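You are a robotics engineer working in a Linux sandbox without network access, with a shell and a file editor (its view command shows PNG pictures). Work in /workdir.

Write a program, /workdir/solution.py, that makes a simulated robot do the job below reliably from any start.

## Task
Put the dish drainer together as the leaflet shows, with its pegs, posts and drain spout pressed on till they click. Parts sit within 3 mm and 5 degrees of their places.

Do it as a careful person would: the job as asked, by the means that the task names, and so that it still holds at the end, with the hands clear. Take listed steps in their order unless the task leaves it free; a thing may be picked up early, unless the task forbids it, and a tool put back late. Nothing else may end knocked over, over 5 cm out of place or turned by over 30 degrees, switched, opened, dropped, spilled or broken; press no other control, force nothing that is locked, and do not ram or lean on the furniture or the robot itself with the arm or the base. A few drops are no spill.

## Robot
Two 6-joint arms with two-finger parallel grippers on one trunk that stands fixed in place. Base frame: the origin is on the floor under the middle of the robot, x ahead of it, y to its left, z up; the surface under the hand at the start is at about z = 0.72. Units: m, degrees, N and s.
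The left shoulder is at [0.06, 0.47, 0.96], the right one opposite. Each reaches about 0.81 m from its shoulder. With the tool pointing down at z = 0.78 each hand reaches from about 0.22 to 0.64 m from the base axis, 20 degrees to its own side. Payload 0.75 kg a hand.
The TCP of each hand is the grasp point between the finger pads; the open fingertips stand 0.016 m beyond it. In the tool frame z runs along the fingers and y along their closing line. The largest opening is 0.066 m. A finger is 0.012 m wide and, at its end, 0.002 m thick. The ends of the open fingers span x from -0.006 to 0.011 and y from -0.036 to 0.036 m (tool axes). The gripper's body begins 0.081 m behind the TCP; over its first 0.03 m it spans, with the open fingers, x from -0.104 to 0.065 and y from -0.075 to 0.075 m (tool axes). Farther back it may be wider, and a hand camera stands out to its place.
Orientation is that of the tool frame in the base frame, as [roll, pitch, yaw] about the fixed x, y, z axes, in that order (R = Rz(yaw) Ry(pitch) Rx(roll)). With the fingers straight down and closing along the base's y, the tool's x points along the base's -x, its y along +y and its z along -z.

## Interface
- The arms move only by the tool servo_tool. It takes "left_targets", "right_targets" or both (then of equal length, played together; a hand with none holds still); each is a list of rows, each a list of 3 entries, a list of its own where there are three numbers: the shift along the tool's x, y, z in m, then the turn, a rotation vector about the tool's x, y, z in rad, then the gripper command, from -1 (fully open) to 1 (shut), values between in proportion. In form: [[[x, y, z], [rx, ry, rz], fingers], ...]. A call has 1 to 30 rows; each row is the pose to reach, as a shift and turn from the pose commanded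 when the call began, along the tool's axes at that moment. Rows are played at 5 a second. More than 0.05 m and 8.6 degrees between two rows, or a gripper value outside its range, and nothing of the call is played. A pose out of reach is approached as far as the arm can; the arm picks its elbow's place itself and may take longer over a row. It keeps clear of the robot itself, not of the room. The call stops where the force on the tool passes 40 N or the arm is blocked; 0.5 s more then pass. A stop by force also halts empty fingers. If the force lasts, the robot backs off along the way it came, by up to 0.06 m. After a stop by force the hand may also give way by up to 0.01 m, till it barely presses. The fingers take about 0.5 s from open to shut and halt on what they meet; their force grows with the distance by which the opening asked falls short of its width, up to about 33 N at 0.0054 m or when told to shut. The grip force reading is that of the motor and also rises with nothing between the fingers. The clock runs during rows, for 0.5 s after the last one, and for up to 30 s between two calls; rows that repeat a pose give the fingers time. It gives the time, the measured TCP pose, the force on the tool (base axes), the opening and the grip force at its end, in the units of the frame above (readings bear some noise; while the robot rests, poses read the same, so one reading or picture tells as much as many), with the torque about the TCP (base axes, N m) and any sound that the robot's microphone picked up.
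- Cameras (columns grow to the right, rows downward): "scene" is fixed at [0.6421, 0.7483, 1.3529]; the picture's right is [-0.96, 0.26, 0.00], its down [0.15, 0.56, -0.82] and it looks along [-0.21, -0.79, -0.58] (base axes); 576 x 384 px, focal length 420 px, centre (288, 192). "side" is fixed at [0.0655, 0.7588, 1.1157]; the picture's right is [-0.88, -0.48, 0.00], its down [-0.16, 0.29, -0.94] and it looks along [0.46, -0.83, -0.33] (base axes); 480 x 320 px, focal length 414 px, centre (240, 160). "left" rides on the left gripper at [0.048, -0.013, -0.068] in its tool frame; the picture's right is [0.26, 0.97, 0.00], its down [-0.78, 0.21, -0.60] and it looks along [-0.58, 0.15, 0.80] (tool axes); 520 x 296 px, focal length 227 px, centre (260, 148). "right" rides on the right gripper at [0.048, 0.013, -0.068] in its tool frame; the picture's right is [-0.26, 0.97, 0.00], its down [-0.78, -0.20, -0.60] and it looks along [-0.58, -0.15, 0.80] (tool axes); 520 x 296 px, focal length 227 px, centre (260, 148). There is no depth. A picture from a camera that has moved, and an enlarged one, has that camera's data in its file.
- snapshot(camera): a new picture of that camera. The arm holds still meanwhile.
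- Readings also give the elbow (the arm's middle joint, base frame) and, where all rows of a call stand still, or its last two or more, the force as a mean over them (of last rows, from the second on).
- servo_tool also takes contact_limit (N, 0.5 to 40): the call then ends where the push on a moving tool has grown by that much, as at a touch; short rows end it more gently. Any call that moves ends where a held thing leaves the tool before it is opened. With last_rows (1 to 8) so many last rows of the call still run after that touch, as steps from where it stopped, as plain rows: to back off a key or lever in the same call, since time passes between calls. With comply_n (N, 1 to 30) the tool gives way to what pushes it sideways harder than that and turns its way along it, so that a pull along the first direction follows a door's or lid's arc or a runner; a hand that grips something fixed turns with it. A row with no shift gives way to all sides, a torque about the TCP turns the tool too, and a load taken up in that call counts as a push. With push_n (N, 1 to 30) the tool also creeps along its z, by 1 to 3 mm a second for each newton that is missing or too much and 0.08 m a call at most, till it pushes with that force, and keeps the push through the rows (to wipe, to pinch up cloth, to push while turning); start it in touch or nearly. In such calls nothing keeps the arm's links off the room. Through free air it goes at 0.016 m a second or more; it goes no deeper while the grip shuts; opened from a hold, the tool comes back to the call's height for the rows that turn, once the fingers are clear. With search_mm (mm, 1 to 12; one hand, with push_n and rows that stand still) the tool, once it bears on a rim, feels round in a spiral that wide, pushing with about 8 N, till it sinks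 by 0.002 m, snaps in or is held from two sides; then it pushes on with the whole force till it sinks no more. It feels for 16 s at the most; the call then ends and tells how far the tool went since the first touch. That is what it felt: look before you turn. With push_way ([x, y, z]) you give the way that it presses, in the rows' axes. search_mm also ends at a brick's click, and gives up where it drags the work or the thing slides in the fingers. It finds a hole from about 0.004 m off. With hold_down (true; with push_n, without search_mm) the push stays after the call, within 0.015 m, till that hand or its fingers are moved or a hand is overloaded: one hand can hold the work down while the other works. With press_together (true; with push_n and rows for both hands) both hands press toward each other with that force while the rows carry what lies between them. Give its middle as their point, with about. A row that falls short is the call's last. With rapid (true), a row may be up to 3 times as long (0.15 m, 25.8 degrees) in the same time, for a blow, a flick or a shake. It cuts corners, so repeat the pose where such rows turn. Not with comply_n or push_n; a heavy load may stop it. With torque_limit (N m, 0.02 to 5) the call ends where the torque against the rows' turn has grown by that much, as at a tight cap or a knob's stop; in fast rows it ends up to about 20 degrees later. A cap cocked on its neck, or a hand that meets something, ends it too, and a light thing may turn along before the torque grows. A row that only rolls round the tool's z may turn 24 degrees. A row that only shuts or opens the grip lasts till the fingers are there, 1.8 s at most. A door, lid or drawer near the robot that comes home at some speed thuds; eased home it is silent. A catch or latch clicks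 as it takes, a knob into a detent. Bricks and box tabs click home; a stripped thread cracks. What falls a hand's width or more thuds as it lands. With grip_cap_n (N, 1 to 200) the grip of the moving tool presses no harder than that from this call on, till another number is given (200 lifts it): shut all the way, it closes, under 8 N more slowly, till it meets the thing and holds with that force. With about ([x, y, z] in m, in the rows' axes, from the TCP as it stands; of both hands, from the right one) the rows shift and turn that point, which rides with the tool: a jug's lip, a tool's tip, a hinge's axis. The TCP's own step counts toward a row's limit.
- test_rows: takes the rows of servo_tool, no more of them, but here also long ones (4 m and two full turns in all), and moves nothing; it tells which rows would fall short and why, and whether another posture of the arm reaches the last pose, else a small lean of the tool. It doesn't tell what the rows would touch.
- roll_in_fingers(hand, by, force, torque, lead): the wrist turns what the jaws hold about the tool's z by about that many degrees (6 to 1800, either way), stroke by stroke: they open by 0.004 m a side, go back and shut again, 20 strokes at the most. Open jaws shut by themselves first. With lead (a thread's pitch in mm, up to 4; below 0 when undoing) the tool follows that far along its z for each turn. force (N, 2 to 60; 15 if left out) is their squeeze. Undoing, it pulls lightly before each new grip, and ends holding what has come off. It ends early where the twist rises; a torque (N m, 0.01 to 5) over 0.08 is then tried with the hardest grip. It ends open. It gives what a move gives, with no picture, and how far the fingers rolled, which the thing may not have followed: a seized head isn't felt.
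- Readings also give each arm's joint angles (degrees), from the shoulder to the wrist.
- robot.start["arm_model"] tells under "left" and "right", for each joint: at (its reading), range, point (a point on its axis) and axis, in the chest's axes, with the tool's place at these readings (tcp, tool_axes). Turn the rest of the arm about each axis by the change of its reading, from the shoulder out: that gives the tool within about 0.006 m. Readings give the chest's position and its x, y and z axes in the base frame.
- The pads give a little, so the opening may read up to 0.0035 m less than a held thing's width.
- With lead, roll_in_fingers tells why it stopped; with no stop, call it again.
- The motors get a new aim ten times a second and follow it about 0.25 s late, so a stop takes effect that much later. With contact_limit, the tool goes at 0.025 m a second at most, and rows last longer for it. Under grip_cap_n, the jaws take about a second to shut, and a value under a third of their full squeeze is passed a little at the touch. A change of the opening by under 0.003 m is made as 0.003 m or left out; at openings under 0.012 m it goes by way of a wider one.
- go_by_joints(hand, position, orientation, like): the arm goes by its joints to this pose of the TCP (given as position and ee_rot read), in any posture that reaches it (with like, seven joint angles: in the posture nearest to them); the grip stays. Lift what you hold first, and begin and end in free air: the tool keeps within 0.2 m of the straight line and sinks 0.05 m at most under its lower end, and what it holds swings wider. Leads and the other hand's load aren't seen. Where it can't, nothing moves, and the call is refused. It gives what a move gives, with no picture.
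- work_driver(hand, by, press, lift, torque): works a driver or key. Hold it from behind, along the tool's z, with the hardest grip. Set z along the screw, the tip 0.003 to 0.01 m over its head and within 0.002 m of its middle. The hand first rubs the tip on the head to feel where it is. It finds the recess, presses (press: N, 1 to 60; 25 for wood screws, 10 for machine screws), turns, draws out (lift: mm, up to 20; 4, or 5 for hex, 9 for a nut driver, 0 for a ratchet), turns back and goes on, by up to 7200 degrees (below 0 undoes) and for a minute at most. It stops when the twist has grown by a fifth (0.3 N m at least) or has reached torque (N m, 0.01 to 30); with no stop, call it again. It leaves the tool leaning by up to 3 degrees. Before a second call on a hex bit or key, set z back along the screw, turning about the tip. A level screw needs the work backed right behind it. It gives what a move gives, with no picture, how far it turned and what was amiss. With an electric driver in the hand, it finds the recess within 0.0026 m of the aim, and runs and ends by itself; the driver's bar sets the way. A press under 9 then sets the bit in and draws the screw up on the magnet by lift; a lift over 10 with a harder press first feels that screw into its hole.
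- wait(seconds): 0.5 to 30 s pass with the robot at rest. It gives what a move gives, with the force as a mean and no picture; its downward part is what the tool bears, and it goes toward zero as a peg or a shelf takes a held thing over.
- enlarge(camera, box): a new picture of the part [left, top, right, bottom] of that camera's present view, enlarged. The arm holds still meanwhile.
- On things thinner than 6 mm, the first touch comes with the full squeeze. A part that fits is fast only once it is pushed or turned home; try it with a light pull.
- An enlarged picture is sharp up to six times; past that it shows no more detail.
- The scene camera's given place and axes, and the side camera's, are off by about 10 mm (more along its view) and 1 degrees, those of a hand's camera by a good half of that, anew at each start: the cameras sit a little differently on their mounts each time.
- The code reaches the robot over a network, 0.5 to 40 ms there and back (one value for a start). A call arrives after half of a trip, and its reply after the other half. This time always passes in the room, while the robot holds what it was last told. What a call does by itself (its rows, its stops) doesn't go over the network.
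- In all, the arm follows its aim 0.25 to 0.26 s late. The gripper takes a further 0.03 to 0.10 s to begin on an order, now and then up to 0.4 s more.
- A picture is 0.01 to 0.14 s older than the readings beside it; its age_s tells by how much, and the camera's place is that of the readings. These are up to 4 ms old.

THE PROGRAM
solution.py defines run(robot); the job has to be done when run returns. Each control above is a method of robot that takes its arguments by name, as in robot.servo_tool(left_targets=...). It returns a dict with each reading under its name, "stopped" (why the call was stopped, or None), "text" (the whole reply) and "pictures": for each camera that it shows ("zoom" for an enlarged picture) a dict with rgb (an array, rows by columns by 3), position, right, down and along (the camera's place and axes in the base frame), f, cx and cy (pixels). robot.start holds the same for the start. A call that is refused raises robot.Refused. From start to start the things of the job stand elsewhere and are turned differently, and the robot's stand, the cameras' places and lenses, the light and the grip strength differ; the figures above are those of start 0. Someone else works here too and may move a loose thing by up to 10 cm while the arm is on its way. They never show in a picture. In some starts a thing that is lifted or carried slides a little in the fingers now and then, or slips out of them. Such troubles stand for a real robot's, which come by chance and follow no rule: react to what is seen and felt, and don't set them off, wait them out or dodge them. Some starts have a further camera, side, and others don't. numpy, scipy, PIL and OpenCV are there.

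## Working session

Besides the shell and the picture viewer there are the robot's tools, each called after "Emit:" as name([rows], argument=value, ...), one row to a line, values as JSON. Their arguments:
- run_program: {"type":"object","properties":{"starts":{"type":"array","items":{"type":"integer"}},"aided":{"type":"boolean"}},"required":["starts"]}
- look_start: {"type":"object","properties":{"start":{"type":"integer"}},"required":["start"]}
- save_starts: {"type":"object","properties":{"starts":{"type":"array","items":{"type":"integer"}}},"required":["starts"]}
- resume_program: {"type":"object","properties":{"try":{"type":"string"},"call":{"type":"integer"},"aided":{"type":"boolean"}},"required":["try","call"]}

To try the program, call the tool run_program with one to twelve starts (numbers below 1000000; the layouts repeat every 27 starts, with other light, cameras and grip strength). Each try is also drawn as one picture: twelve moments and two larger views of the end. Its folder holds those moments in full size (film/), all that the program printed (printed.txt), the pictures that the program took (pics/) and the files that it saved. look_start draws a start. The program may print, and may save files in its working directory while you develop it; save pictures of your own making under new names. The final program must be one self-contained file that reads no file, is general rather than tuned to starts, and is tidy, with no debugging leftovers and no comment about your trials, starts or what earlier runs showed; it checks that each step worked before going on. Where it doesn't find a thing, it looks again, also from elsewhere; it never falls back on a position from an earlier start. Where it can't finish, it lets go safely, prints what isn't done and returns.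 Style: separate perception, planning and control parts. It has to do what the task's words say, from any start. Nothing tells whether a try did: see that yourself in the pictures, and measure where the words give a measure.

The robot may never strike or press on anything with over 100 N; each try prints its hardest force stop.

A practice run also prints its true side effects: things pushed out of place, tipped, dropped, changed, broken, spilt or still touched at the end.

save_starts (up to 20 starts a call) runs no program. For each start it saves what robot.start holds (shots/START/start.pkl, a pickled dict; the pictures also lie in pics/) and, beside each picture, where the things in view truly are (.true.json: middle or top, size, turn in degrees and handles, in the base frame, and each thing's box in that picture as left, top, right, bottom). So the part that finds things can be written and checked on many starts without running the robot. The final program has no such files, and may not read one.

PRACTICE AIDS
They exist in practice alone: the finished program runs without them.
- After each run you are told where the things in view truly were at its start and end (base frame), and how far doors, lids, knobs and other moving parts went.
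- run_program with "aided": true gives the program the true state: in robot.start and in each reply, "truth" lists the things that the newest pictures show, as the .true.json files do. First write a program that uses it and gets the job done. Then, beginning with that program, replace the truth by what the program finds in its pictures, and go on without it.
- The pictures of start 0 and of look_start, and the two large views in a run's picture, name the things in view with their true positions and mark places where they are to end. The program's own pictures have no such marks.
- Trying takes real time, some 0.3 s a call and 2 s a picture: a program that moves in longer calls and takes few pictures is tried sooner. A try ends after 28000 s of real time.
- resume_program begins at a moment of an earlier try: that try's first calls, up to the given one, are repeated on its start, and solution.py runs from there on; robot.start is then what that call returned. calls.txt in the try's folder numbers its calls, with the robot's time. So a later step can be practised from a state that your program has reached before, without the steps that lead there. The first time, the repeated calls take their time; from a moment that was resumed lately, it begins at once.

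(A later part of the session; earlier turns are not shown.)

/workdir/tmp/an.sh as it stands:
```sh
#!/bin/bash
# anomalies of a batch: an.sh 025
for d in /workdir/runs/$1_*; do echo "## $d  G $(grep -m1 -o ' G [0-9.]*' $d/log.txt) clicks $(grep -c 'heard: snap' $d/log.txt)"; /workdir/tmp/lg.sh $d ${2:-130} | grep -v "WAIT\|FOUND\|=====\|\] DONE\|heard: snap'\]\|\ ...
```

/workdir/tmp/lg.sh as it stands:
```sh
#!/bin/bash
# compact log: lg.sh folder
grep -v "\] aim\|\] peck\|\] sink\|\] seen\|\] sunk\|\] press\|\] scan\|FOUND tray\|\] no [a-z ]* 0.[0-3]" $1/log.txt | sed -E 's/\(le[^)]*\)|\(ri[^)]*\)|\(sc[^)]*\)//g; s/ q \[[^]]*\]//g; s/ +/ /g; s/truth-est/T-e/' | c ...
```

Emit:
run_program(starts=[145,150,151,152,149,158], aided=true)

```text
start 145: the program ran to its end; ended at 1432 s after 1752 calls; force stops 0; side effects: none; picture: runs/038_start145/film.png
truly, at the start (base frame, m): plate hoop middle [0.49, 0.28, 0.775], turned -90.0 degrees; plate hoop middle [0.49, 0.248, 0.775], turned -90.0 degrees; plate hoop middle [0.49, 0.216, 0.775], turned -90.0 degrees; plate hoop middle [0.49, 0.184, 0.775], turned -90.0 degrees; cutlery cup middle [0.341, 0.409, 0.757], turned -4.0 degrees; orange divider middle [0.35, 0.28, 0.774], turned -90.0 degrees; side rail middle [0.29, -0.108, 0.726], turned -93.0 degrees; side rail middle [0.591, -0.232, 0.726], turned -91.0 degrees; yellow tumbler peg middle [0.484, -0.318, 0.778], turned -90.0 degrees; yellow tumbler peg middle [0.484, -0.37, 0.778], turned -90.0 degrees; yellow tumbler peg middle [0.484, -0.422, 0.778], turned -90.0 degrees; white corner post middle [0.536, -0.292, 0.772], turned -90.0 degrees; white corner post middle [0.536, -0.344, 0.772], turned -90.0 degrees; white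 corner post middle [0.536, -0.396, 0.772], turned -90.0 degrees; white corner post middle [0.536, -0.448, 0.772], turned -90.0 degrees; grey drain spout middle [0.38, -0.312, 0.73], turned -95.0 degrees
truly, at the end (base frame, m): plate hoop middle [0.44, 0.063, 0.783], turned 90.0 degrees; plate hoop middle [0.44, 0.031, 0.783], turned 90.0 degrees; plate hoop middle [0.44, -0.001, 0.783], turned 90.0 degrees; plate hoop middle [0.44, -0.033, 0.783], turned 90.0 degrees; cutlery cup middle [0.474, -0.157, 0.773], turned 90.0 degrees; orange divider middle [0.474, -0.157, 0.786], turned -90.0 degrees; side rail middle [0.35, -0.047, 0.831], turned -90.0 degrees; side rail middle [0.53, -0.047, 0.831], turned -90.0 degrees; yellow tumbler peg middle [0.48, -0.081, 0.791], turned 180.0 degrees; yellow tumbler peg middle [0.4, -0.081, 0.791], turned -15.0 degrees; yellow tumbler peg middle [0.4, -0.155, 0.791], turned -60.0 degrees; white corner post middle [0.53, 0.098, 0.798], turned -107.0 degrees; white corner post middle [0.35, 0.098, 0.798], turned -152.0 degrees; white corner post middle [0.53, -0.192, 0.798], turned -105.0 degrees; white corner post middle [0.35, -0.192, 0.798], turned -15.0 degrees; grey drain spout middle [0.395, -0.236, 0.743], turned 0.0 degrees

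start 150: the program ran to its end; ended at 1618 s after 1882 calls; force stops 0; side effects: none; picture: runs/038_start150/film.png
truly, at the start (base frame, m): plate hoop middle [0.49, 0.38, 0.775], turned -90.0 degrees; plate hoop middle [0.49, 0.348, 0.775], turned -90.0 degrees; plate hoop middle [0.49, 0.316, 0.775], turned -90.0 degrees; plate hoop middle [0.49, 0.284, 0.775], turned -90.0 degrees; cutlery cup middle [0.423, 0.448, 0.757], turned -80.0 degrees; orange divider middle [0.35, 0.38, 0.774], turned -90.0 degrees; side rail middle [0.295, 0.064, 0.726], turned -91.0 degrees; side rail middle [0.597, -0.012, 0.726], turned -90.0 degrees; yellow tumbler peg middle [0.484, -0.218, 0.778], turned -90.0 degrees; yellow tumbler peg middle [0.484, -0.27, 0.778], turned -90.0 degrees; yellow tumbler peg middle [0.484, -0.322, 0.778], turned -90.0 degrees; white corner post middle [0.536, -0.192, 0.772], turned -90.0 degrees; white corner post middle [0.536, -0.244, 0.772], turned -90.0 degrees; white corner post middle [0.536, -0.296, 0.772], turned -90.0 degrees; white corner post middle [0.536, -0.348, 0.772], turned -90.0 degrees; grey drain spout middle [0.408, -0.224, 0.73], turned -2.0 degrees
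truly, at the end (base frame, m): plate hoop middle [0.443, 0.164, 0.783], turned -90.0 degrees; plate hoop middle [0.443, 0.132, 0.783], turned 90.0 degrees; plate hoop middle [0.443, 0.1, 0.783], turned 90.0 degrees; plate hoop middle [0.443, 0.068, 0.783], turned 90.0 degrees; cutlery cup middle [0.477, -0.056, 0.773], turned -90.0 degrees; orange divider middle [0.477, -0.056, 0.786], turned 90.0 degrees; side rail middle [0.532, 0.054, 0.831], turned 90.0 degrees; side rail middle [0.352, 0.055, 0.831], turned -90.0 degrees; yellow tumbler peg middle [0.482, 0.02, 0.791], turned -165.0 degrees; yellow tumbler peg middle [0.402, 0.02, 0.791], turned 150.0 degrees; yellow tumbler peg middle [0.402, -0.054, 0.791], turned -15.0 degrees; white corner post middle [0.533, 0.199, 0.798], turned -76.0 degrees; white corner post middle [0.353, 0.199, 0.798], turned -91.0 degrees; white corner post middle [0.532, -0.091, 0.798], turned 43.0 degrees; white corner post middle [0.352, -0.091, 0.798], turned -30.0 degrees; grey drain spout middle [0.397, -0.135, 0.743], turned -179.0 degrees

start 151: the program ran to its end; ended at 1614 s after 1765 calls; force stops 0; side effects: none; picture: runs/038_start151/film.png
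truly, at the start (base frame, m): plate hoop middle [0.54, 0.28, 0.775], turned -90.0 degrees; plate hoop middle [0.54, 0.248, 0.775], turned -90.0 degrees; plate hoop middle [0.54, 0.216, 0.775], turned -90.0 degrees; plate hoop middle [0.54, 0.184, 0.775], turned -90.0 degrees; cutlery cup middle [0.382, 0.17, 0.757], turned 27.0 degrees; orange divider middle [0.4, 0.28, 0.774], turned -90.0 degrees; side rail middle [0.323, -0.039, 0.726], turned -90.0 degrees; side rail middle [0.644, -0.253, 0.726], turned -91.0 degrees; yellow tumbler peg middle [0.534, -0.318, 0.778], turned -90.0 degrees; yellow tumbler peg middle [0.534, -0.37, 0.778], turned -90.0 degrees; yellow tumbler peg middle [0.534, -0.422, 0.778], turned -90.0 degrees; white corner post middle [0.586, -0.292, 0.772], turned -90.0 degrees; white corner post middle [0.586, -0.344, 0.772], turned -90.0 degrees; white corner post middle [0.586, -0.396, 0.772], turned -90.0 degrees; white corner post middle [0.586, -0.448, 0.772], turned -90.0 degrees; grey drain spout middle [0.452, -0.262, 0.73], turned 94.0 degrees
truly, at the end (base frame, m): plate hoop middle [0.489, -0.033, 0.783], turned -91.0 degrees; plate hoop middle [0.49, -0.001, 0.783], turned -91.0 degrees; plate hoop middle [0.49, 0.031, 0.783], turned -91.0 degrees; plate hoop middle [0.49, 0.063, 0.783], turned -91.0 degrees; cutlery cup middle [0.521, -0.158, 0.773], turned -91.0 degrees; orange divider middle [0.521, -0.157, 0.786], turned -91.0 degrees; side rail middle [0.579, -0.048, 0.831], turned -91.0 degrees; side rail middle [0.666, -0.237, 0.73], turned -92.0 degrees; yellow tumbler peg middle [0.529, -0.082, 0.791], turned -104.0 degrees; yellow tumbler peg middle [0.449, -0.081, 0.791], turned 89.0 degrees; yellow tumbler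 peg middle [0.448, -0.155, 0.791], turned 59.0 degrees; white corner post middle [0.581, 0.097, 0.798], turned -94.0 degrees; white corner post middle [0.401, 0.099, 0.798], turned -120.0 degrees; white corner post middle [0.577, -0.193, 0.798], turned -168.0 degrees; white corner post middle [0.397, -0.191, 0.798], turned -106.0 degrees; grey drain spout middle [0.441, -0.236, 0.743], turned 179.0 degrees

start 152: the program ran to its end; ended at 1585 s after 1845 calls; force stops 0; side effects: none; picture: runs/038_start152/film.png
truly, at the start (base frame, m): plate hoop middle [0.54, 0.28, 0.775], turned -90.0 degrees; plate hoop middle [0.54, 0.248, 0.775], turned -90.0 degrees; plate hoop middle [0.54, 0.216, 0.775], turned -90.0 degrees; plate hoop middle [0.54, 0.184, 0.775], turned -90.0 degrees; cutlery cup middle [0.644, 0.281, 0.757], turned -177.0 degrees; orange divider middle [0.4, 0.28, 0.774], turned -90.0 degrees; side rail middle [0.34, -0.054, 0.726], turned -95.0 degrees; side rail middle [0.645, -0.133, 0.726], turned -90.0 degrees; yellow tumbler peg middle [0.534, -0.318, 0.778], turned -90.0 degrees; yellow tumbler peg middle [0.534, -0.37, 0.778], turned -90.0 degrees; yellow tumbler peg middle [0.534, -0.422, 0.778], turned -90.0 degrees; white corner post middle [0.586, -0.292, 0.772], turned -90.0 degrees; white corner post middle [0.586, -0.344, 0.772], turned -90.0 degrees; white corner post middle [0.586, -0.396, 0.772], turned -90.0 degrees; white corner post middle [0.586, -0.448, 0.772], turned -90.0 degrees; grey drain spout middle [0.346, -0.323, 0.73], turned 7.0 degrees
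truly, at the end (base frame, m): plate hoop middle [0.491, -0.034, 0.783], turned -90.0 degrees; plate hoop middle [0.491, -0.002, 0.783], turned -90.0 degrees; plate hoop middle [0.491, 0.03, 0.783], turned -90.0 degrees; plate hoop middle [0.491, 0.062, 0.783], turned -90.0 degrees; cutlery cup middle [0.527, -0.157, 0.773], turned 90.0 degrees; orange divider middle [0.527, -0.157, 0.786], turned -90.0 degrees; side rail middle [0.581, -0.047, 0.831], turned -90.0 degrees; side rail middle [0.401, -0.048, 0.831], turned -90.0 degrees; yellow tumbler peg middle [0.532, -0.082, 0.792], turned -163.0 degrees; yellow tumbler peg middle [0.452, -0.082, 0.791], turned -150.0 degrees; yellow tumbler peg middle [0.452, -0.156, 0.791], turned -75.0 degrees; white corner post middle [0.401, 0.097, 0.798], turned -162.0 degrees; white corner post middle [0.582, -0.192, 0.798], turned 165.0 degrees; white corner post middle [0.402, -0.193, 0.798], turned -61.0 degrees; white corner post middle [0.581, 0.098, 0.798], turned 0.0 degrees; grey drain spout middle [0.448, -0.237, 0.743], turned 0.0 degrees

start 149: the program ran to its end; ended at 2344 s after 4275 calls; force stops 0; side effects: none; picture: runs/038_start149/film.png
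truly, at the start (base frame, m): plate hoop middle [0.59, 0.28, 0.775], turned -90.0 degrees; plate hoop middle [0.59, 0.248, 0.775], turned -90.0 degrees; plate hoop middle [0.59, 0.216, 0.775], turned -90.0 degrees; plate hoop middle [0.59, 0.184, 0.775], turned -90.0 degrees; cutlery cup middle [0.466, 0.191, 0.757], turned -72.0 degrees; orange divider middle [0.45, 0.28, 0.774], turned -90.0 degrees; side rail middle [0.384, -0.047, 0.726], turned -91.0 degrees; side rail middle [0.688, -0.235, 0.726], turned -88.0 degrees; yellow tumbler peg middle [0.584, -0.318, 0.778], turned -90.0 degrees; yellow tumbler peg middle [0.584, -0.37, 0.778], turned -90.0 degrees; yellow tumbler peg middle [0.584, -0.422, 0.778], turned -90.0 degrees; white corner post middle [0.636, -0.292, 0.772], turned -90.0 degrees; white corner post middle [0.636, -0.344, 0.772], turned -90.0 degrees; white corner post middle [0.636, -0.396, 0.772], turned -90.0 degrees; white corner post middle [0.636, -0.448, 0.772], turned -90.0 degrees; grey drain spout middle [0.523, -0.269, 0.73], turned -110.0 degrees
truly, at the end (base frame, m): plate hoop middle [0.539, -0.027, 0.783], turned -91.0 degrees; plate hoop middle [0.54, 0.005, 0.783], turned -91.0 degrees; plate hoop middle [0.541, 0.037, 0.783], turned -91.0 degrees; plate hoop middle [0.542, 0.068, 0.783], turned -91.0 degrees; cutlery cup middle [0.572, -0.152, 0.773], turned 89.0 degrees; orange divider middle [0.571, -0.152, 0.786], turned -91.0 degrees; side rail middle [0.629, -0.043, 0.831], turned -91.0 degrees; side rail middle [0.449, -0.04, 0.831], turned -91.0 degrees; yellow tumbler peg middle [0.579, -0.075, 0.791], turned -123.0 degrees; yellow tumbler peg middle [0.499, -0.074, 0.791], turned 179.0 degrees; yellow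 tumbler peg middle [0.498, -0.148, 0.791], turned 29.0 degrees; white corner post middle [0.452, 0.106, 0.798], turned -94.0 degrees; white corner post middle [0.627, -0.187, 0.798], turned -166.0 degrees; white corner post middle [0.447, -0.184, 0.798], turned 29.0 degrees; white corner post middle [0.632, 0.103, 0.798], turned -31.0 degrees; grey drain spout middle [0.492, -0.229, 0.743], turned -1.0 degrees

start 158: the program ran to its end; ended at 1550 s after 1816 calls; force stops 0; side effects: none; picture: runs/038_start158/film.png
truly, at the start (base frame, m): plate hoop middle [0.59, 0.43, 0.775], turned -90.0 degrees; plate hoop middle [0.59, 0.398, 0.775], turned -90.0 degrees; plate hoop middle [0.59, 0.366, 0.775], turned -90.0 degrees; plate hoop middle [0.59, 0.334, 0.775], turned -90.0 degrees; cutlery cup middle [0.466, 0.546, 0.757], turned -169.0 degrees; orange divider middle [0.45, 0.43, 0.774], turned -90.0 degrees; side rail middle [0.382, -0.013, 0.726], turned -87.0 degrees; side rail middle [0.69, 0.153, 0.726], turned -83.0 degrees; yellow tumbler peg middle [0.584, -0.168, 0.778], turned -90.0 degrees; yellow tumbler peg middle [0.584, -0.22, 0.778], turned -90.0 degrees; yellow tumbler peg middle [0.584, -0.272, 0.778], turned -90.0 degrees; white corner post middle [0.636, -0.142, 0.772], turned -90.0 degrees; white corner post middle [0.636, -0.194, 0.772], turned -90.0 degrees; white corner post middle [0.636, -0.246, 0.772], turned -90.0 degrees; white corner post middle [0.636, -0.298, 0.772], turned -90.0 degrees; grey drain spout middle [0.424, -0.253, 0.73], turned -3.0 degrees
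truly, at the end (base frame, m): plate hoop middle [0.54, 0.151, 0.783], turned -91.0 degrees; plate hoop middle [0.541, 0.215, 0.783], turned -90.0 degrees; plate hoop middle [0.541, 0.183, 0.783], turned -91.0 degrees; plate hoop middle [0.54, 0.118, 0.783], turned -90.0 degrees; cutlery cup middle [0.572, -0.005, 0.773], turned -91.0 degrees; orange divider middle [0.573, -0.004, 0.786], turned 89.0 degrees; side rail middle [0.629, 0.105, 0.831], turned -91.0 degrees; side rail middle [0.45, 0.106, 0.831], turned -91.0 degrees; yellow tumbler peg middle [0.58, 0.071, 0.791], turned -46.0 degrees; yellow tumbler peg middle [0.5, 0.072, 0.791], turned -16.0 degrees; yellow tumbler peg middle [0.499, -0.002, 0.791], turned -58.0 degrees; white corner post middle [0.632, 0.25, 0.798], turned 15.0 degrees; white corner post middle [0.452, 0.252, 0.798], turned 106.0 degrees; white corner post middle [0.629, -0.04, 0.798], turned -136.0 degrees; white corner post middle [0.449, -0.038, 0.798], turned -47.0 degrees; grey drain spout middle [0.493, -0.083, 0.743], turned 180.0 degrees
```

```bash
cd /workdir && tmp/an.sh 038 130 22 | cut -c1-150 | head -150
```

```text
## /workdir/runs/038_start145  G  G 32.8 clicks 8
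[430s L50] NOT YET hoop [-0.09 1.22 0.06] [ 5.09 -0.16 0.07] T-e [3.51 0.97 1.73] tilt 5 yaw 90.0
[454s L56] follow hoop [0.34, 0.67] True
[454s L56] NOT YET hoop [-0.22 -0.72 -0.03] [-4.93 0.13 0.19] T-e [3.35 1.47 1.79] tilt 5 yaw 90.0
[488s L62] NOT YET hoop [-0.15 -0.67 0.03] [-5.01 0.08 0.03] T-e [3. 1.75 1.6 ] tilt 5 yaw 90.0
[624s L93] SLID peg [-0.08 0.1 -2.04] [-0.01 0.17 0.05] enter
The drainer is put together.
real 2292.8500587940216
## /workdir/runs/038_start149  G  G 32.4 clicks 7
[474s L31] SLID hoop [-1.12 1.21 3.61] [-1.37 -1.04 0.19] lift
[1004s L106] follow cup [0.36, 0.69] True
[1004s L106] SLID cup [-0.65 -0.12 4.38] [ 0.43 -3.86 -0.05] approach
[1330s L145] follow tray [0.14, 0.61] True
[1368s L155] follow hoop [0.27, 0.71] True
[1408s L160] follow hoop [0.49, 0.69] True
[1442s L166] NOT YET hoop [0.48 0.79 0.05] [ 5.1 -0.27 -0.05] T-e [-5.61 1.81 -0.96] tilt 5 yaw -91.0
[1594s L195] follow hoop [0.15, 0.72] True
[2070s L261] SLID rail [0.58 2.52 2.02] [-14.96 2.45 0.62] lift
 TEXT ['stopped in row 24 : the held thing left the tool; the commanded pose is now the measured one']
Trying again: stopped in row 24 : the held thing left the tool; the commanded pose is now the measured one
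Trying again: there is no way to handle the rail
Trying again: there is no way to handle the rail
Trying again: there is no way to handle the rail
Trying again: out of the right arm's reach
[2217s L273] SLID rail [0.51 2.44 2.21] [-14.98 1.51 0.46] lift
The drainer is put together.
real 5006.828636646271
## /workdir/runs/038_start150  G  G 30.5 clicks 8
[292s L26] NOT YET hoop [ 0. -0.92 0.01] [-5.07 0.08 0.1 ] T-e [ 1.02 -3.48 -1.2 ] tilt 5 yaw 90.0
[326s L32] NOT YET hoop [-0.2 -0.9 0.05] [-5.19 0.19 0.1 ] T-e [ 0.79 -4.54 -1.16] tilt 5 yaw 90.0
[351s L40] NOT YET hoop [ 0.01 -1.11 0.08] [-5.06 0.18 0.2 ] T-e [ 0.7 -4.11 -1.09] tilt 5 yaw 90.0
[377s L47] follow hoop [0.42, 0.68] True
[377s L47] NOT YET hoop [-0.1 -0.82 0.08] [-5.09 0.23 0.08] T-e [ 0.37 -4.9 -1.03] tilt 5 yaw 90.0
[402s L53] follow hoop [0.44, 0.7] True
[402s L53] NOT YET hoop [ 0.17 -0.49 0.06] [-3.89 0.15 0.17] T-e [ 0.47 -4.72 -1.12] tilt 4 yaw 90.0
[565s L85] NOT YET hoop [ 0.24 0.72 -0. ] [ 4.88 -0.22 -0.02] T-e [ 1.29 -3.79 -1.17] tilt 5 yaw -90.0
The drainer is put together.
real 2614.265784740448
## /workdir/runs/038_start151  G  G 31.2 clicks 8
[817s L121] follow divider [0.42, 0.7] True
[817s L121] SLID divider [-0.14 0.16 5.17] [ 3.35 -0.27 0.16] approach
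 TEXT ['stopped in row 6 : the held thing left the tool; the commanded pose is now the measured one']
Trying again: stopped in row 6 : the held thing left the tool; the commanded pose is now the measured one
[1388s L232] no rail 0.49 11s
Trying again: there is no way to handle the rail
Trying again: there is no way to handle the rail
Trying again: there is no way to handle the rail
Trying again: there is no way to handle the rail
Trying again: there is no way to handle the rail
Trying again: there is no way to handle the rail
Trying again: there is no way to handle the rail
Trying again: there is no way to handle the rail
Trying again: there is no way to handle the rail
Trying again: there is no way to handle the rail
Traceback (most recent call last):
 File "solution.py", line 2324, in work
 self.fill(place)
 ~~~~~~~~~^^^^^^^
 File "solution.py", line 2498, in g
 def g(self,*a,**k): fn(self,*a,**k); return f(self,*a,**k)
 ~^^^^^^^^^^^^^
## /workdir/runs/038_start152  G  G 27.1 clicks 8
[395s L52] follow hoop [0.26, 0.71] True
[395s L52] NOT YET hoop [-0.11 0.66 0.05] [4.68 0.1 0.09] T-e [-0.4 -0.82 -0.69] tilt 5 yaw -90.0
[517s L76] follow hoop [0.1, 0.7] True
[565s L81] NOT YET hoop [ 0.01 -0.71 0.04] [-4.95 0.01 0.04] T-e [ 0.21 -0.82 -0.71] tilt 5 yaw -90.0
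 TEXT ['stopped in row 1 : the held thing left the tool; the commanded pose is now the measured one']
Trying again: stopped in row 1 : the held thing left the tool; the commanded pose is now the measured one
The drainer is put together.
real 2677.8782682418823
## /workdir/runs/038_start158  G  G 32.6 clicks 8
[922s L155] follow hoop [0.34, 0.63] True
[1081s L180] follow hoop [0.17, 0.67] True
[1081s L181] follow divider [0.41, 0.42] True
[1081s L182] follow cup [0.4, 0.39] True
[1131s L187] NOT YET hoop [-0.04 1.07 0.01] [ 5.02 -0.09 0.11] T-e [-7.04 -4.17 1.97] tilt 5 yaw -90.0
[1191s L198] SLID post [-0.51 -0.17 -2.2 ] [ 0.04 0.62 -0.01] lift
[1426s L246] follow rail [0.37, 0.39] True
[1426s L246] SLID rail [-1.49 -0.62 -0.23] [ 5.14 -1.25 -0.16] lift
[1442s L248] follow rail [0.17, 0.77] True
[1442s L248] SLID rail [ 3.11 -0.01 -0.42] [-0.19 4.5 0.11] approach
[1482s L256] SLID rail [ 0.56 -1.17 -1.55] [ 8.04 -0.01 -0.08] lift
The drainer is put together.
real 2531.2810323238373
```

```bash
cd /workdir && tail -70 runs/038_start151/log.txt | cut -c1-190; cat runs/038_start151/printed.txt | tail -20 | cut -c1-200
```

```text
[1324s L223] press 15.5 0.1 [ 2.7 -2.8 -1.6] G 31.1 w 6.6 F [-2. -1. 14.] off [-0.07  0.27  1.1 ] [-0.05 -0.05 -0.06] sup 0.82 truth-est [-2.4   2.41 -1.97] tilt 0 yaw -106.0
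[1325s L224] press 19.0 0.2 [ 2.8 -2.4 -1.7] G 31.1 w 6.6 F [ 4.  3. 14.] off [0.01 0.19 1.06] [ 0.12 -0.14 -0.07] sup 0.82 truth-est [-2.36  2.64 -1.92] tilt 0 yaw -106.0
   TEXT ['heard: snap']
[1326s L225] press 22.5 0.3 [ 1.3 -2.8 -2.3] G 31.4 w 6.6 F [-1. -0. 21.] off [0.05 0.03 0.13] [ 0.27 -0.25 -0.07] sup 0.83 truth-est [-2.28  2.99 -1.99] tilt 0 yaw -106.0
[1336s L226] DONE post [-0.04  0.05  0.08] [-0.04  0.01 -0.13] truth-est [-2.34  2.67 -1.94] tilt 0 yaw -106.0
[1336s L227] ===== rail 2 r tilt 30 roll -5 q [7, 65, 49, 34, 62, -100] at [46, -1, 13] -> r tilt 30 roll -5 q [28, 55, 48, 28, 61, -73]
   TEXT ['stopped in row 6 (right hand): the held thing left the tool; the commanded pose is now the measured one']
Trying again: stopped in row 6 (right hand): the held thing left the tool; the commanded pose is now the measured one
[1377s L231] scan [ 0.66 -0.2   0.87] [ 0.11 65.  ] {'anyhow': True}
[1388s L232] no rail 0.49(le.52 ri.45 sc.57 si.40 c0.76)  11s
[1394s L232] WAIT
[1394s L232] FOUND rail 0.73(le.74 ri.77 sc.73 si.69 c0.99) 0.72(le.75 ri.79 sc.69 si.69 c0.95) [ 669 -239  733] yaw -92 up -0.00 21s
[1394s L232] ===== rail 2 r tilt 40 roll -6 q [47, 38, 114, 106, 25, -145] at [-26, 1, 13] -> r tilt 40 roll -5 q [28, 56, 50, 41, 57, -82]
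[1445s L238] peck G 31.1 w 19.2 F [4. 2. 2.] off [ 0.93 -0.67 15.8 ] [-0.34 -0.04 -0.12] sup 0.80 truth-est [-2.03  0.81 -1.9 ] tilt 1 yaw -91.0
[1445s L238] peck G 31.7 w 19.2 F [ 3. -0.  3.] off [ 0.95 -0.75 15.62] [-0.45 -0.09 -0.03] sup 0.80 truth-est [-2.1   0.8  -2.72] tilt 1 yaw -91.0
[1446s L238] peck G 31.3 w 19.2 F [-10.  -5.   1.] off [-0.31  0.73  7.91] [0.3  0.25 0.02] sup 0.80 truth-est [-2.71  1.01 -2.  ] tilt 1 yaw -91.0
[1446s L239] seen G 31.3 w 19.2 F [-10.  -5.   1.] off [-0.16  0.56  8.2 ] [-0.   -0.17 -0.02] sup 0.81 truth-est [-2.87  0.82 -2.28] tilt 1 yaw -91.0
[1448s L239] sink 0 G 31.0 w 19.2 F [-13.  -7.   1.] off [0.33 0.14 5.29] [ 0.06 -0.15 -0.06] sup 0.81 truth-est [-2.3   1.34 -2.37] tilt 1 yaw -91.0
[1448s L239] sink 0 G 31.1 w 19.2 F [-8. -4.  2.] off [ 0.64 -0.7   3.69] [-0.05 -0.15 -0.08] sup 0.81 truth-est [-2.14  1.04 -2.77] tilt 1 yaw -91.0
[1449s L239] sink 0 G 31.2 w 19.2 F [1. 0. 1.] off [ 0.91 -0.79  1.89] [-0.12 -0.14 -0.03] sup 0.81 truth-est [-2.22  0.77 -2.97] tilt 1 yaw -91.0
[1450s L239] sink 2 G 31.0 w 19.2 F [ 3.  1. -2.] off [ 0.91 -0.69  1.78] [-0.1  -0.14 -0.01] sup 0.81 truth-est [-2.13  0.76 -2.86] tilt 1 yaw -91.0
[1451s L239] sink 1 G 30.9 w 19.2 F [1. 1. 0.] off [ 0.09 -0.62  0.82] [-0.25  0.2   0.07] sup 0.81 truth-est [-2.03  1.54 -1.9 ] tilt 1 yaw -91.0
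[1452s L239] sink 3 G 31.1 w 19.2 F [10.  5. -0.] off [ 0.33 -0.52  0.37] [-0.26  0.08  0.08] sup 0.81 truth-est [-2.94  1.31 -2.45] tilt 1 yaw -91.0
[1452s L240] sunk G 31.1 w 19.2 F [10.  5. -0.] off [ 0.3  -0.65  0.66] [-0.47  0.06  0.05] sup 0.79 truth-est [-3.04  1.26 -2.71] tilt 1 yaw -91.0
[1462s L241] DONE rail [ 0.29 -0.27  0.32] [-0.98 -0.04 -0.19] truth-est [-2.66  1.22 -2.34] tilt 0 yaw -91.0
Trying again: there is no way to handle the rail
Trying again: there is no way to handle the rail
Trying again: there is no way to handle the rail
Trying again: there is no way to handle the rail
Trying again: there is no way to handle the rail
Trying again: there is no way to handle the rail
Trying again: there is no way to handle the rail
Trying again: there is no way to handle the rail
Trying again: there is no way to handle the rail
Trying again: there is no way to handle the rail
Traceback (most recent call last):
  File "solution.py", line 2324, in work
    self.fill(place)
    ~~~~~~~~~^^^^^^^
  File "solution.py", line 2498, in g
    def g(self,*a,**k): fn(self,*a,**k); return f(self,*a,**k)
                                                ~^^^^^^^^^^^^^
  File "solution.py", line 2464, in g
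    t=time.time(); r=f(self,*a,**k); DBG['dt']=time.time()-t; after(self,r,*a,**k); return r
                     ~^^^^^^^^^^^^^
  File "solution.py", line 2285, in fill
    return self.rearrange(part, goal)
           ~~~~~~~~~~~~~~^^^^^^^^^^^^
  File "solution.py", line 2265, in rearrange
    raise Trouble(f"there is no way to handle the {part.kind}")
<run_path>.Trouble: there is no way to handle the rail

During handling of the above exception, another exception occurred:

Traceback (most recent call last):
  File "solution.py", line 2520, in run
    job.work(); job.finish()
    ~~~~~~~~^^
  File "solution.py", line 2329, in work
    self.hands.recover()
    ~~~~~~~~~~~~~~~~~~^^
  File "solution.py", line 2464, in g
    t=time.time(); r=f(self,*a,**k); DBG['dt']=time.time()-t; after(self,r,*a,**k); return r
                                                              ~~~~~^^^^^^^^^^^^^^^
  File "solution.py", line 2518, in quit
    if DBG['troubles']>MAXT or job.lookout.given_up: raise RuntimeError('dev abort')
                                                     ^^^^^^^^^^^^^^^^^^^^^^^^^^^^^^^
RuntimeError: dev abort

real 2662.372893333435
```

```bash
cd /workdir && cat src/k_plan.py
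```

```text
# =============================================================================
# Planning, 2: grasps, handovers, places to watch from, and routes.
# =============================================================================

Hold = collections.namedtuple("Hold", "arm grasp width")
Plan = collections.namedtuple("Plan", "cost first meeting second seat")
NO_PLAN = Plan(math.inf, None, None, None, None)

LOWEST, HIGHEST = np.array([-150, -90, 19, -160, 10, -168]) * DEG, np.array([150, 68.5, 165, 160, 120, 168]) * DEG
EASY_LOW, EASY_HIGH = np.array([-120, -50, 50, -90, 30, -140]) * DEG, np.array([120, 61, 140, 90, 100, 140]) * DEG
PRESSING = np.array([0, 4, 0, 0, 0, 0]) * DEG
BENCH_LENGTH, BENCH_BEHIND = 1.44, 0.47
LIFT = 35 * MM
HOVER = 20 * MM
BEARABLE = 8  # Beyond this cost it may pay to pass a part to the other hand.


def strain(angles):
    """How awkward postures are: endless near a joint's end, a straight elbow or a straight wrist."""
    share = np.maximum((EASY_LOW - angles) / (EASY_LOW - LOWEST), (angles - EASY_HIGH) / (HIGHEST - EASY_HIGH))
    return np.where(share <= 1, (1, 1.5, 8, 1, 2, 1) * share.clip(0) ** 2, np.inf).sum(-1)


def tightness(gap, least, ample):
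    return math.inf if gap < least * MM else 2 * max((ample * MM - gap) / ((ample - least) * MM), 0) ** 2


def cheapest(guesses, extra, patience=40):
    """The index at which guess + extra(index) is least, and that sum. Extras are dear, and never negative."""
    best, least = None, math.inf
    for flat in np.argsort(guesses, axis=None)[:20000]:
        index = np.unravel_index(flat, guesses.shape)
        patience -= best is not None
        if guesses[index] >= least or patience < 0:
            break
        cost = guesses[index] + extra(*index)
        if cost < least:
            best, least = index, cost
    return best, least


def feasible(guesses, best, most=150):
    """The most promising grasps among those that there is room for."""
    order = np.argsort(guesses)[:np.isfinite(guesses).sum()]
    return np.fromiter(itertools.islice((k for k in order if best(k)[1] < math.inf), most), int)


@functools.lru_cache(maxsize=None)
def finger_solids(opening):
    return solids_of([Thing("finger", pose(Y * opening / 2)), Thing("thumb", pose(-Y * opening / 2))])


def opening_for(width):
    return min(width + (13 if width > 6 * MM else 10) * MM, WIDEST)


def backed(tools, widths, share=1.0):
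    """Tool poses drawn back from their grasps, till the fingers are well clear of things that wide."""
    poses = tools.copy()
    poses[..., :3, 3] -= share * np.maximum(35 * MM, widths)[..., None] * tools[..., :3, 2]
    return poses


class Planner:
    def __init__(self, scene):
        self.scene = scene

    def gap(self, solids, obstacles, limit):
        """How far solids keep from the obstacles, from the table and from its far edges, where walls may be."""
        tray, top = self.scene.first("tray"), self.scene.table.pose[2, 3]
        x, y, length = (0.4, 0, 1.24) if tray in self.scene.missing else (*tray.middle[:2], BENCH_LENGTH)
        low, high = solids.wire.min(0), solids.wire.max(0)
        return min(low[2] - top, x + BENCH_BEHIND - high[0], length / 2 - max(high[1] - y, y - low[1]), solids.gap(obstacles, limit))

    def crowding(self, arm, tool, width, obstacles, part, reserve):
        """How tight it is for the open hand at a grasp and on its way there."""
        fingers, palm = finger_solids(opening_for(width)), SHAPES[arm.side + " palm"].solids
        cost = sum(tightness((solids.wire @ tool[2, :3]).min() + tool[2, 3] - self.scene.table.pose[2, 3], least, ample)
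                   for solids, least, ample in ((finger_solids(width), 0, 2), (palm, 7, 22)))
        # The robot keeps the hand off its own platform by where it reads it to be.
        read, platform = SHOULDERS[arm.side] @ tool_pose(arm.angles_for(tool) + reserve), self.scene.platform.shape.solids
        for solids, place, others, least, ample in (
                (palm, tool, platform, 0, 6), (palm, read, platform, -2, 4), (palm, tool, obstacles, 5, 22),
                (fingers, tool, obstacles, 1, 6), (palm, tool, part, 6, 12), (fingers, tool, part, 1.5, 3),
                (fingers, backed(tool, width, 0.5), obstacles, 1.5, 6), (palm, backed(tool, width), obstacles, 7, 15)):
            if cost < math.inf:
                cost += tightness(solids.moved(place).gap(others, ample * MM), least, ample)
        return cost

    def options(self, arm, part, at, way, holds, widths, reserve=0.0):
        """For each grasp, what it costs to have the part at a pose and to move it out along a way: a guess,
        and a function that gives the best turn of the part and what the things around add to the guess."""
        turns = KINDS[part.kind].turns
        tools = at @ turns[:, None] @ holds
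        tilt = np.arccos(-tools[..., 2, 2].clip(-1, 1))
        costs = strain(arm.angles_for(tools) + reserve) + np.where(tilt < 82 * DEG, (tilt / (50 * DEG)) ** 2, np.inf)
        costs += 0.3 * strain(arm.angles_for(pose(way) @ tools)) + 0.1 * strain(arm.angles_for(backed(tools, widths)))
        obstacles = solids_of(self.scene.obstacles(part, self.scene.platform)).near(at[:3, 3], 0.45)
        own, guesses = part.shape.solids.moved(at), costs.min(0)

        @functools.lru_cache(maxsize=None)
        def best(k):
            index, cost = cheapest(costs[:, k], lambda i: self.crowding(arm, tools[i, k], widths[k], obstacles, own, reserve))
            return turns[index or 0], cost - guesses[k]
        return guesses, best

    def plan(self, part, home, way, placers, at=None, bearable=BEARABLE):
        """How to get a part home, coming in against a way: with one hand, or else from one hand to the other.
        With 'at', as if the part lay there."""
        kind, arms = KINDS[part.kind], self.scene.arms
        holds, widths, costs = kind.grasps, kind.widths, kind.costs
        holder = next((arm for arm in arms if arm.held is part), None)
        if holder and at is None:
            holds, widths, costs = np.r_[holds, [inv(part.local)]], np.r_[widths, holder.width], np.r_[costs, 0]
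            takes = {holder: (np.r_[np.full(len(kind.costs), np.inf), 0], lambda k: (pose(), 0.0))}
        else:
            takes = {arm: self.options(arm, part, part.pose if at is None else at, Z * LIFT, holds, widths) for arm in arms}
        reserve = PRESSING * kind.clicks * home[2, 2]
        puts = {arm: self.options(arm, part, home, way, holds, widths, reserve) for arm in placers}

        def single(arm):
            (take, taking), (put, putting) = takes[arm], puts[arm]
            index, cost = cheapest(take + put + costs, lambda k: taking(k)[1] + putting(k)[1], 100)
            if index is None:
                return NO_PLAN
            turn = taking(*index)[0]
            return Plan(cost, Hold(arm, turn @ holds[index], widths[index]), None, None, home @ putting(*index)[0] @ inv(turn))

        def double(giver):
            taker = self.scene.other(giver)
            (take, taking), (put, putting) = takes[giver], puts[taker]
            firsts, seconds = (feasible(guesses + costs, best) for guesses, best in (takes[giver], puts[taker]))
            one, two = holds[firsts], kind.turns[:, None] @ holds[seconds]
            tips, wrists = (np.linalg.norm((one @ point)[:, None, None] - two @ point, axis=-1) for point in (FINGERTIP, WRIST))
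            guesses = 4 + (1.5 - tips / 0.03).clip(0) + (3 - wrists / 0.13).clip(0)
            guesses += (take + costs)[firsts, None, None] + (put + costs)[seconds]
            guesses[(wrists < 0.25) | (tips < 18 * MM)] = np.inf

            def meeting(a, t, b):
                return self.meeting(Hold(giver, one[a], widths[firsts[a]]), Hold(taker, two[t, b], widths[seconds[b]]))

            def extra(a, t, b):
                cost = taking(firsts[a])[1] + putting(seconds[b])[1]
                return cost + meeting(a, t, b)[1] if cost < math.inf else cost

            index, cost = cheapest(guesses, extra, 200)
            if index is None:
                return NO_PLAN
            a, t, b = index
            turn = taking(firsts[a])[0]
            return Plan(cost, Hold(giver, turn @ one[a], widths[firsts[a]]), meeting(*index)[0] @ inv(turn),
                              Hold(taker, turn @ two[t, b], widths[seconds[b]]),
                              home @ putting(seconds[b])[0] @ inv(turn @ kind.turns[t]))

        plans = [NO_PLAN] + [single(arm) for arm in takes if arm in puts]
        if min(plan.cost for plan in plans) >= bearable:
            plans += [double(arm) for arm in takes if self.scene.other(arm) in puts]
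        return min(plans, key=lambda plan: plan.cost)

    def free_spots(self, part, rests):
        """Poses in which the part could lie on the table with room around it, in groups, the best first."""
        others = [thing for thing in self.scene.things if thing is not part]
        obstacles, middles = solids_of(others), np.array([thing.middle for thing in others])
        feet = obstacles.wire[:, :2]
        low, high = np.maximum(middles.min(0)[:2], (0.29, -1)), feet.max(0) - 0.03
        spots = np.mgrid[low[0]:high[0]:0.02, feet[:, 1].min() + 0.03:high[1]:0.02].reshape(2, -1).T
        reach = cdist(spots, [shoulder[:2, 3] for shoulder in SHOULDERS.values()]).min(1)
        merits = cdist(spots, feet).min(1).clip(0, 0.09) - 0.3 * (reach - 0.45).clip(0) - 0.1 * cdist(spots, [part.middle[:2]])[:, 0]
        for _ in range(6):
            spot = spots[merits.argmax()]
            merits[cdist(spots, [spot])[:, 0] < 0.1] = -np.inf
            for rest in rests:
                poses = [flat_pose(*spot, self.scene.table.pose[2, 3], yaw * DEG) @ rest for yaw in range(0, 360, 30)]
                yield [T for T in poses if part.shape.solids.moved(T).gap(obstacles, 0.02) > 0.015]

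    def stopover(self, part, *onward):
        """How to lay the part on the table; if a home, a way and placers follow, so that it can go on there.
        As a last resort it is set down as it hangs from the hand, and may tip over."""
        holds = [Hold(arm, inv(part.local), arm.width) for arm in self.scene.arms if arm.held is part]
        if not (hold := holds[0] if holds else self.any_hold(part)):
            return NO_PLAN
        hanging = [shifted(rests_of(part, [-hold.grasp[:3, 2]])[0], Z * height) for height in (0, 10 * MM)]
        for poses in itertools.chain(self.free_spots(part, rests_of(part)[:2]), self.free_spots(part, hanging)):
            plans = [self.plan(part, T, Z * LIFT, self.scene.arms) for T in poses]
            index, _ = cheapest(np.array([plan.cost for plan in plans]),
                                lambda k: self.plan(part, *onward, at=poses[k]).cost if onward else 0)
            if index:
                return plans[index[0]]
        return NO_PLAN

    def hindrance(self, part, at, way, arms):
        """What it costs at the least to hold the part at a pose."""
        kind = KINDS[part.kind]
        choices = (self.options(arm, part, at, way, kind.grasps, kind.widths) for arm in arms)
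        return min((cheapest(guesses + kind.costs, lambda k: best(k)[1])[1] for guesses, best in choices), default=math.inf)

    def tray_shift(self, part, home, way, placers):
        """A hold on the tray's end, and a short way to slide that end which makes room at the part and its home."""
        scene, tray = self.scene, self.scene.first("tray")
        hold, family, choices = self.any_hold(tray), scene.family(tray), [(math.inf, None)]
        for bearing in range(0, 360, 45) if hold else ():
            step = rot(Z * bearing * DEG) @ X * 28 * MM
            move = tray.pose @ flat_pose(step[0] / 2, step[1], 0, -step[0] / TRAY_LENGTH) @ inv(tray.pose)
            with scene.belief.on_trial():
                scene.attach(tray, scene.table, move @ tray.pose, SLACK)
                if solids_of(family).gap(solids_of(scene.obstacles(*family)), 10 * MM) > 5 * MM:
                    roundabout = 20 + self.hindrance(part, part.pose, Z * LIFT, scene.arms)
                    roundabout += self.hindrance(part, move @ home, way, placers)
                    cost = min(self.plan(part, move @ home, way, placers).cost, roundabout)
                    choices.append((cost, (hold, tray.pose[:3, :3] @ step)))
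        return min(choices, key=lambda choice: choice[0])[1]

    def hold(self, arm, thing):
        """The best way for an arm to hold a thing where it is."""
        kind = KINDS[thing.kind]
        guesses, best = self.options(arm, thing, thing.pose, np.zeros(3), kind.grasps, kind.widths)
        index, _ = cheapest(guesses + kind.costs, lambda k: best(k)[1])
        return index and Hold(arm, best(*index)[0] @ kind.grasps[index], kind.widths[index])

    def any_hold(self, thing):
        return next(filter(None, (self.hold(arm, thing) for arm in self.scene.arms if not arm.held)), None)

    def meeting(self, first, second):
        """A pose of the part in the air at which both hands can hold it, and its cost."""
        hands = [[finger_solids(opening_for(hold.width)).moved(hold.grasp), SHAPES[hold.arm.side + " palm"].solids.moved(hold.grasp)]
                 for hold in (first, second)]
        shut = finger_solids(first.width).moved(first.grasp)
        cost = tightness(shut.gap(finger_solids(second.width).moved(second.grasp), 20 * MM), 9, 20)
        if cost < math.inf:
            cost += tightness(Solids.join(hands[0]).gap(Solids.join(hands[1]), 15 * MM), 9, 15)
            cost += tightness(hands[0][1].gap(hands[1][1], 45 * MM), 25, 45)
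        if cost == math.inf:
            return None, cost
        across = ((second.grasp - first.grasp) @ WRIST)[:3]
        level = turn_onto(across, second.arm.base.pose[:3, 3] - first.arm.base.pose[:3, 3])
        middle = (first.grasp[:3, 3] + second.grasp[:3, 3]) / 2
        poses = MEETING_POSES @ pose(-level @ middle, level)
        poses[:, 2, 3] += self.scene.table.pose[2, 3]
        costs = np.zeros(len(poses))
        for hold in (first, second):
            tools = poses @ hold.grasp
            costs += strain(hold.arm.angles_for(tools)) + 0.3 * strain(hold.arm.angles_for(backed(tools, hold.width)))
            costs += np.where(tools[:, 2, 2] < 0.15, (1 + tools[:, 2, 2]) ** 2, np.inf)
        return poses[costs.argmin()], cost + costs.min()

    def moving_solids(self, arm, angles):
        tool, forearm = arm.tool_at(angles), arm.base.pose @ link_frames(angles + arm.joints.offsets)[2]
        riders = [thing for thing in self.scene.scenery() if thing.parent is arm.tool]
        return Solids.join([thing.shape.solids.moved(tool @ thing.local) for thing in riders]
                           + [SHAPES["forearm"].solids.moved(forearm)])

    def obstacles(self, arm):
        return solids_of(self.scene.obstacles(arm.held) + self.scene.other(arm).body)

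    def rest(self, arm):
        """A posture out of the way, on the arm's own side."""
        return np.array([math.copysign(10, -arm.base.pose[1, 3]), -25, 115, 0, 70, 0]) * DEG

    def route(self, arm, goal, clearance):
        """Postures that lead the arm to a goal, clear of everything by so many millimetres, or None."""
        obstacles, ends = self.obstacles(arm), (arm.angles, goal)
        tools = [arm.tool_at(angles) for angles in ends]
        gaps = [self.gap(self.moving_solids(arm, angles), obstacles, 40 * MM) for angles in ends]

        def raised(angles, tool):
            inward = unit((arm.base.pose - tool)[:3, 3] * (1, 1, 0))
            shifts = [(Z + inward * share) * height for height in (0.04, 0.08, 0.12, 0.17) for share in (0, 0.4)]
            postures = [arm.angles_for(shifted(tool, shift)) for shift in shifts + [-0.06 * tool[:3, 2]]]
            return [angles] + [posture for posture in postures if strain(posture) < math.inf]

        @functools.lru_cache(maxsize=None)
        def risk(a, b):
            count = int(norm(np.subtract(b, a) * (0.6, 0.6, 0.45, 0.25, 0.3, 0.15)) / 0.015 + 0.99)
            total = 0.0
            for angles in np.linspace(a, b, count + 1)[1:]:
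                place = arm.tool_at(angles)[:3, 3]
                allowed = min(gap - 2 * MM + 0.1 * norm(place - tool[:3, 3]) for gap, tool in zip(gaps, tools))
                gap = self.gap(self.moving_solids(arm, angles), obstacles, 40 * MM)
                total += 0.1 * tightness(gap, min(clearance, allowed / MM - 0.2 * abs(allowed / MM)), 40)
                if total == math.inf:
                    break
            return total

        middle = np.mean(ends, 0)
        detours = ([], [middle - np.array([0, 15, 0, 0, 0, 0]) * DEG], [np.r_[self.rest(arm)[:3], middle[3:]]])
        routes = [[ends[0], out] + detour + [back, goal]
                  for out in raised(ends[0], tools[0]) for detour in detours for back in raised(goal, tools[1])]
        lengths = np.array([np.linalg.norm(np.diff(route, axis=0) * (1, 1, 1, 0.5, 0.5, 0.3), axis=1).sum() for route in routes])

        def route_risk(k):
            total, stops = 0.0, list(map(tuple, routes[k]))
            for n in [0, -2] + list(range(1, len(stops) - 2)):
                total += risk(stops[n], stops[n + 1]) if total < math.inf else 0
            return total

        index, _ = cheapest(lengths, route_risk, 12)
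        return index and routes[index[0]][1:]

    def viewpoint(self, arm, points, busy=(), steep=35 * DEG, shun=(), height=0.0):
        """A posture from which the arm's camera sees the points, clear of the other arm in its busy postures,
        and from another side than the lines of sight that are to be shunned."""
        other, middle = self.scene.other(arm), points.mean(0)
        eye = arm.camera.local[:3, 3]
        aim = pose(rotation=turn_onto(np.array([0.012, 0, 0.012]) - eye, Z)) @ pose(-eye)
        nearest = max(0.17, 2.0 * np.linalg.norm(points - middle, axis=1).max())
        ranges = np.repeat(nearest + np.array([0, 0.05, 0.11, 0.19, 0.3]), len(VIEW_TURNS))
        sights = np.tile(VIEW_TURNS, (5, 1, 1))
        lines = sights[:, :3, 2]
        sights[:, :3, 3] = middle - lines * ranges[:, None]
        postures = arm.angles_for(sights @ aim)
        guesses = strain(postures) + 6 * ranges + ((np.arcsin(-lines[:, 2]) - steep) / (30 * DEG)) ** 2
        guesses += np.nan_to_num(np.linalg.norm(postures - arm.angles, axis=1)) * 0.3
        guesses[(sights @ aim)[:, 2, 3] < self.scene.table.pose[2, 3] + height] = np.inf
        for line in shun:
            guesses += 1.5 * (lines @ unit(line)) ** 4
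        hands = [self.moving_solids(other, angles) for angles in busy]
        things = [solids_of(self.scene.obstacles(arm.held, other.held))]
        blinds, obstacles = Solids.join(things + hands[-1:]), Solids.join([self.obstacles(arm)] + hands)

        @functools.lru_cache(maxsize=None)
        def hidden(place):
            rays = points - place
            return np.mean((1 - blinds.cast(np.array(place), rays)[0]) * np.linalg.norm(rays, axis=1) > 22 * MM)

        def extra(k):
            cost = 5 * hidden(tuple(sights[k, :3, 3].round(4)))
            return cost + tightness(self.gap(self.moving_solids(arm, postures[k]), obstacles, 55 * MM), 30, 55)

        index, _ = cheapest(guesses, extra, 120)
        return None if index is None else postures[index]


MEETING_POSES = np.array([pose((x, y, 0.21), rot(Z * yaw * DEG) @ rot(X * lean * DEG) @ rot(Y * roll * DEG))
                          for x in (0.38, 0.46) for y in (-0.05, 0.05) for yaw in (-25, 0, 25) for lean in (-20, 0, 20)
                          for roll in range(0, 360, 20)])
VIEW_TURNS = np.array([pose(rotation=rot(Z * yaw * DEG) @ rot(Y * (90 + dip) * DEG) @ rot(Z * roll * DEG))
                       for yaw in range(0, 360, 15) for dip in (15, 27, 40, 55, 72) for roll in range(0, 360, 45)])
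```

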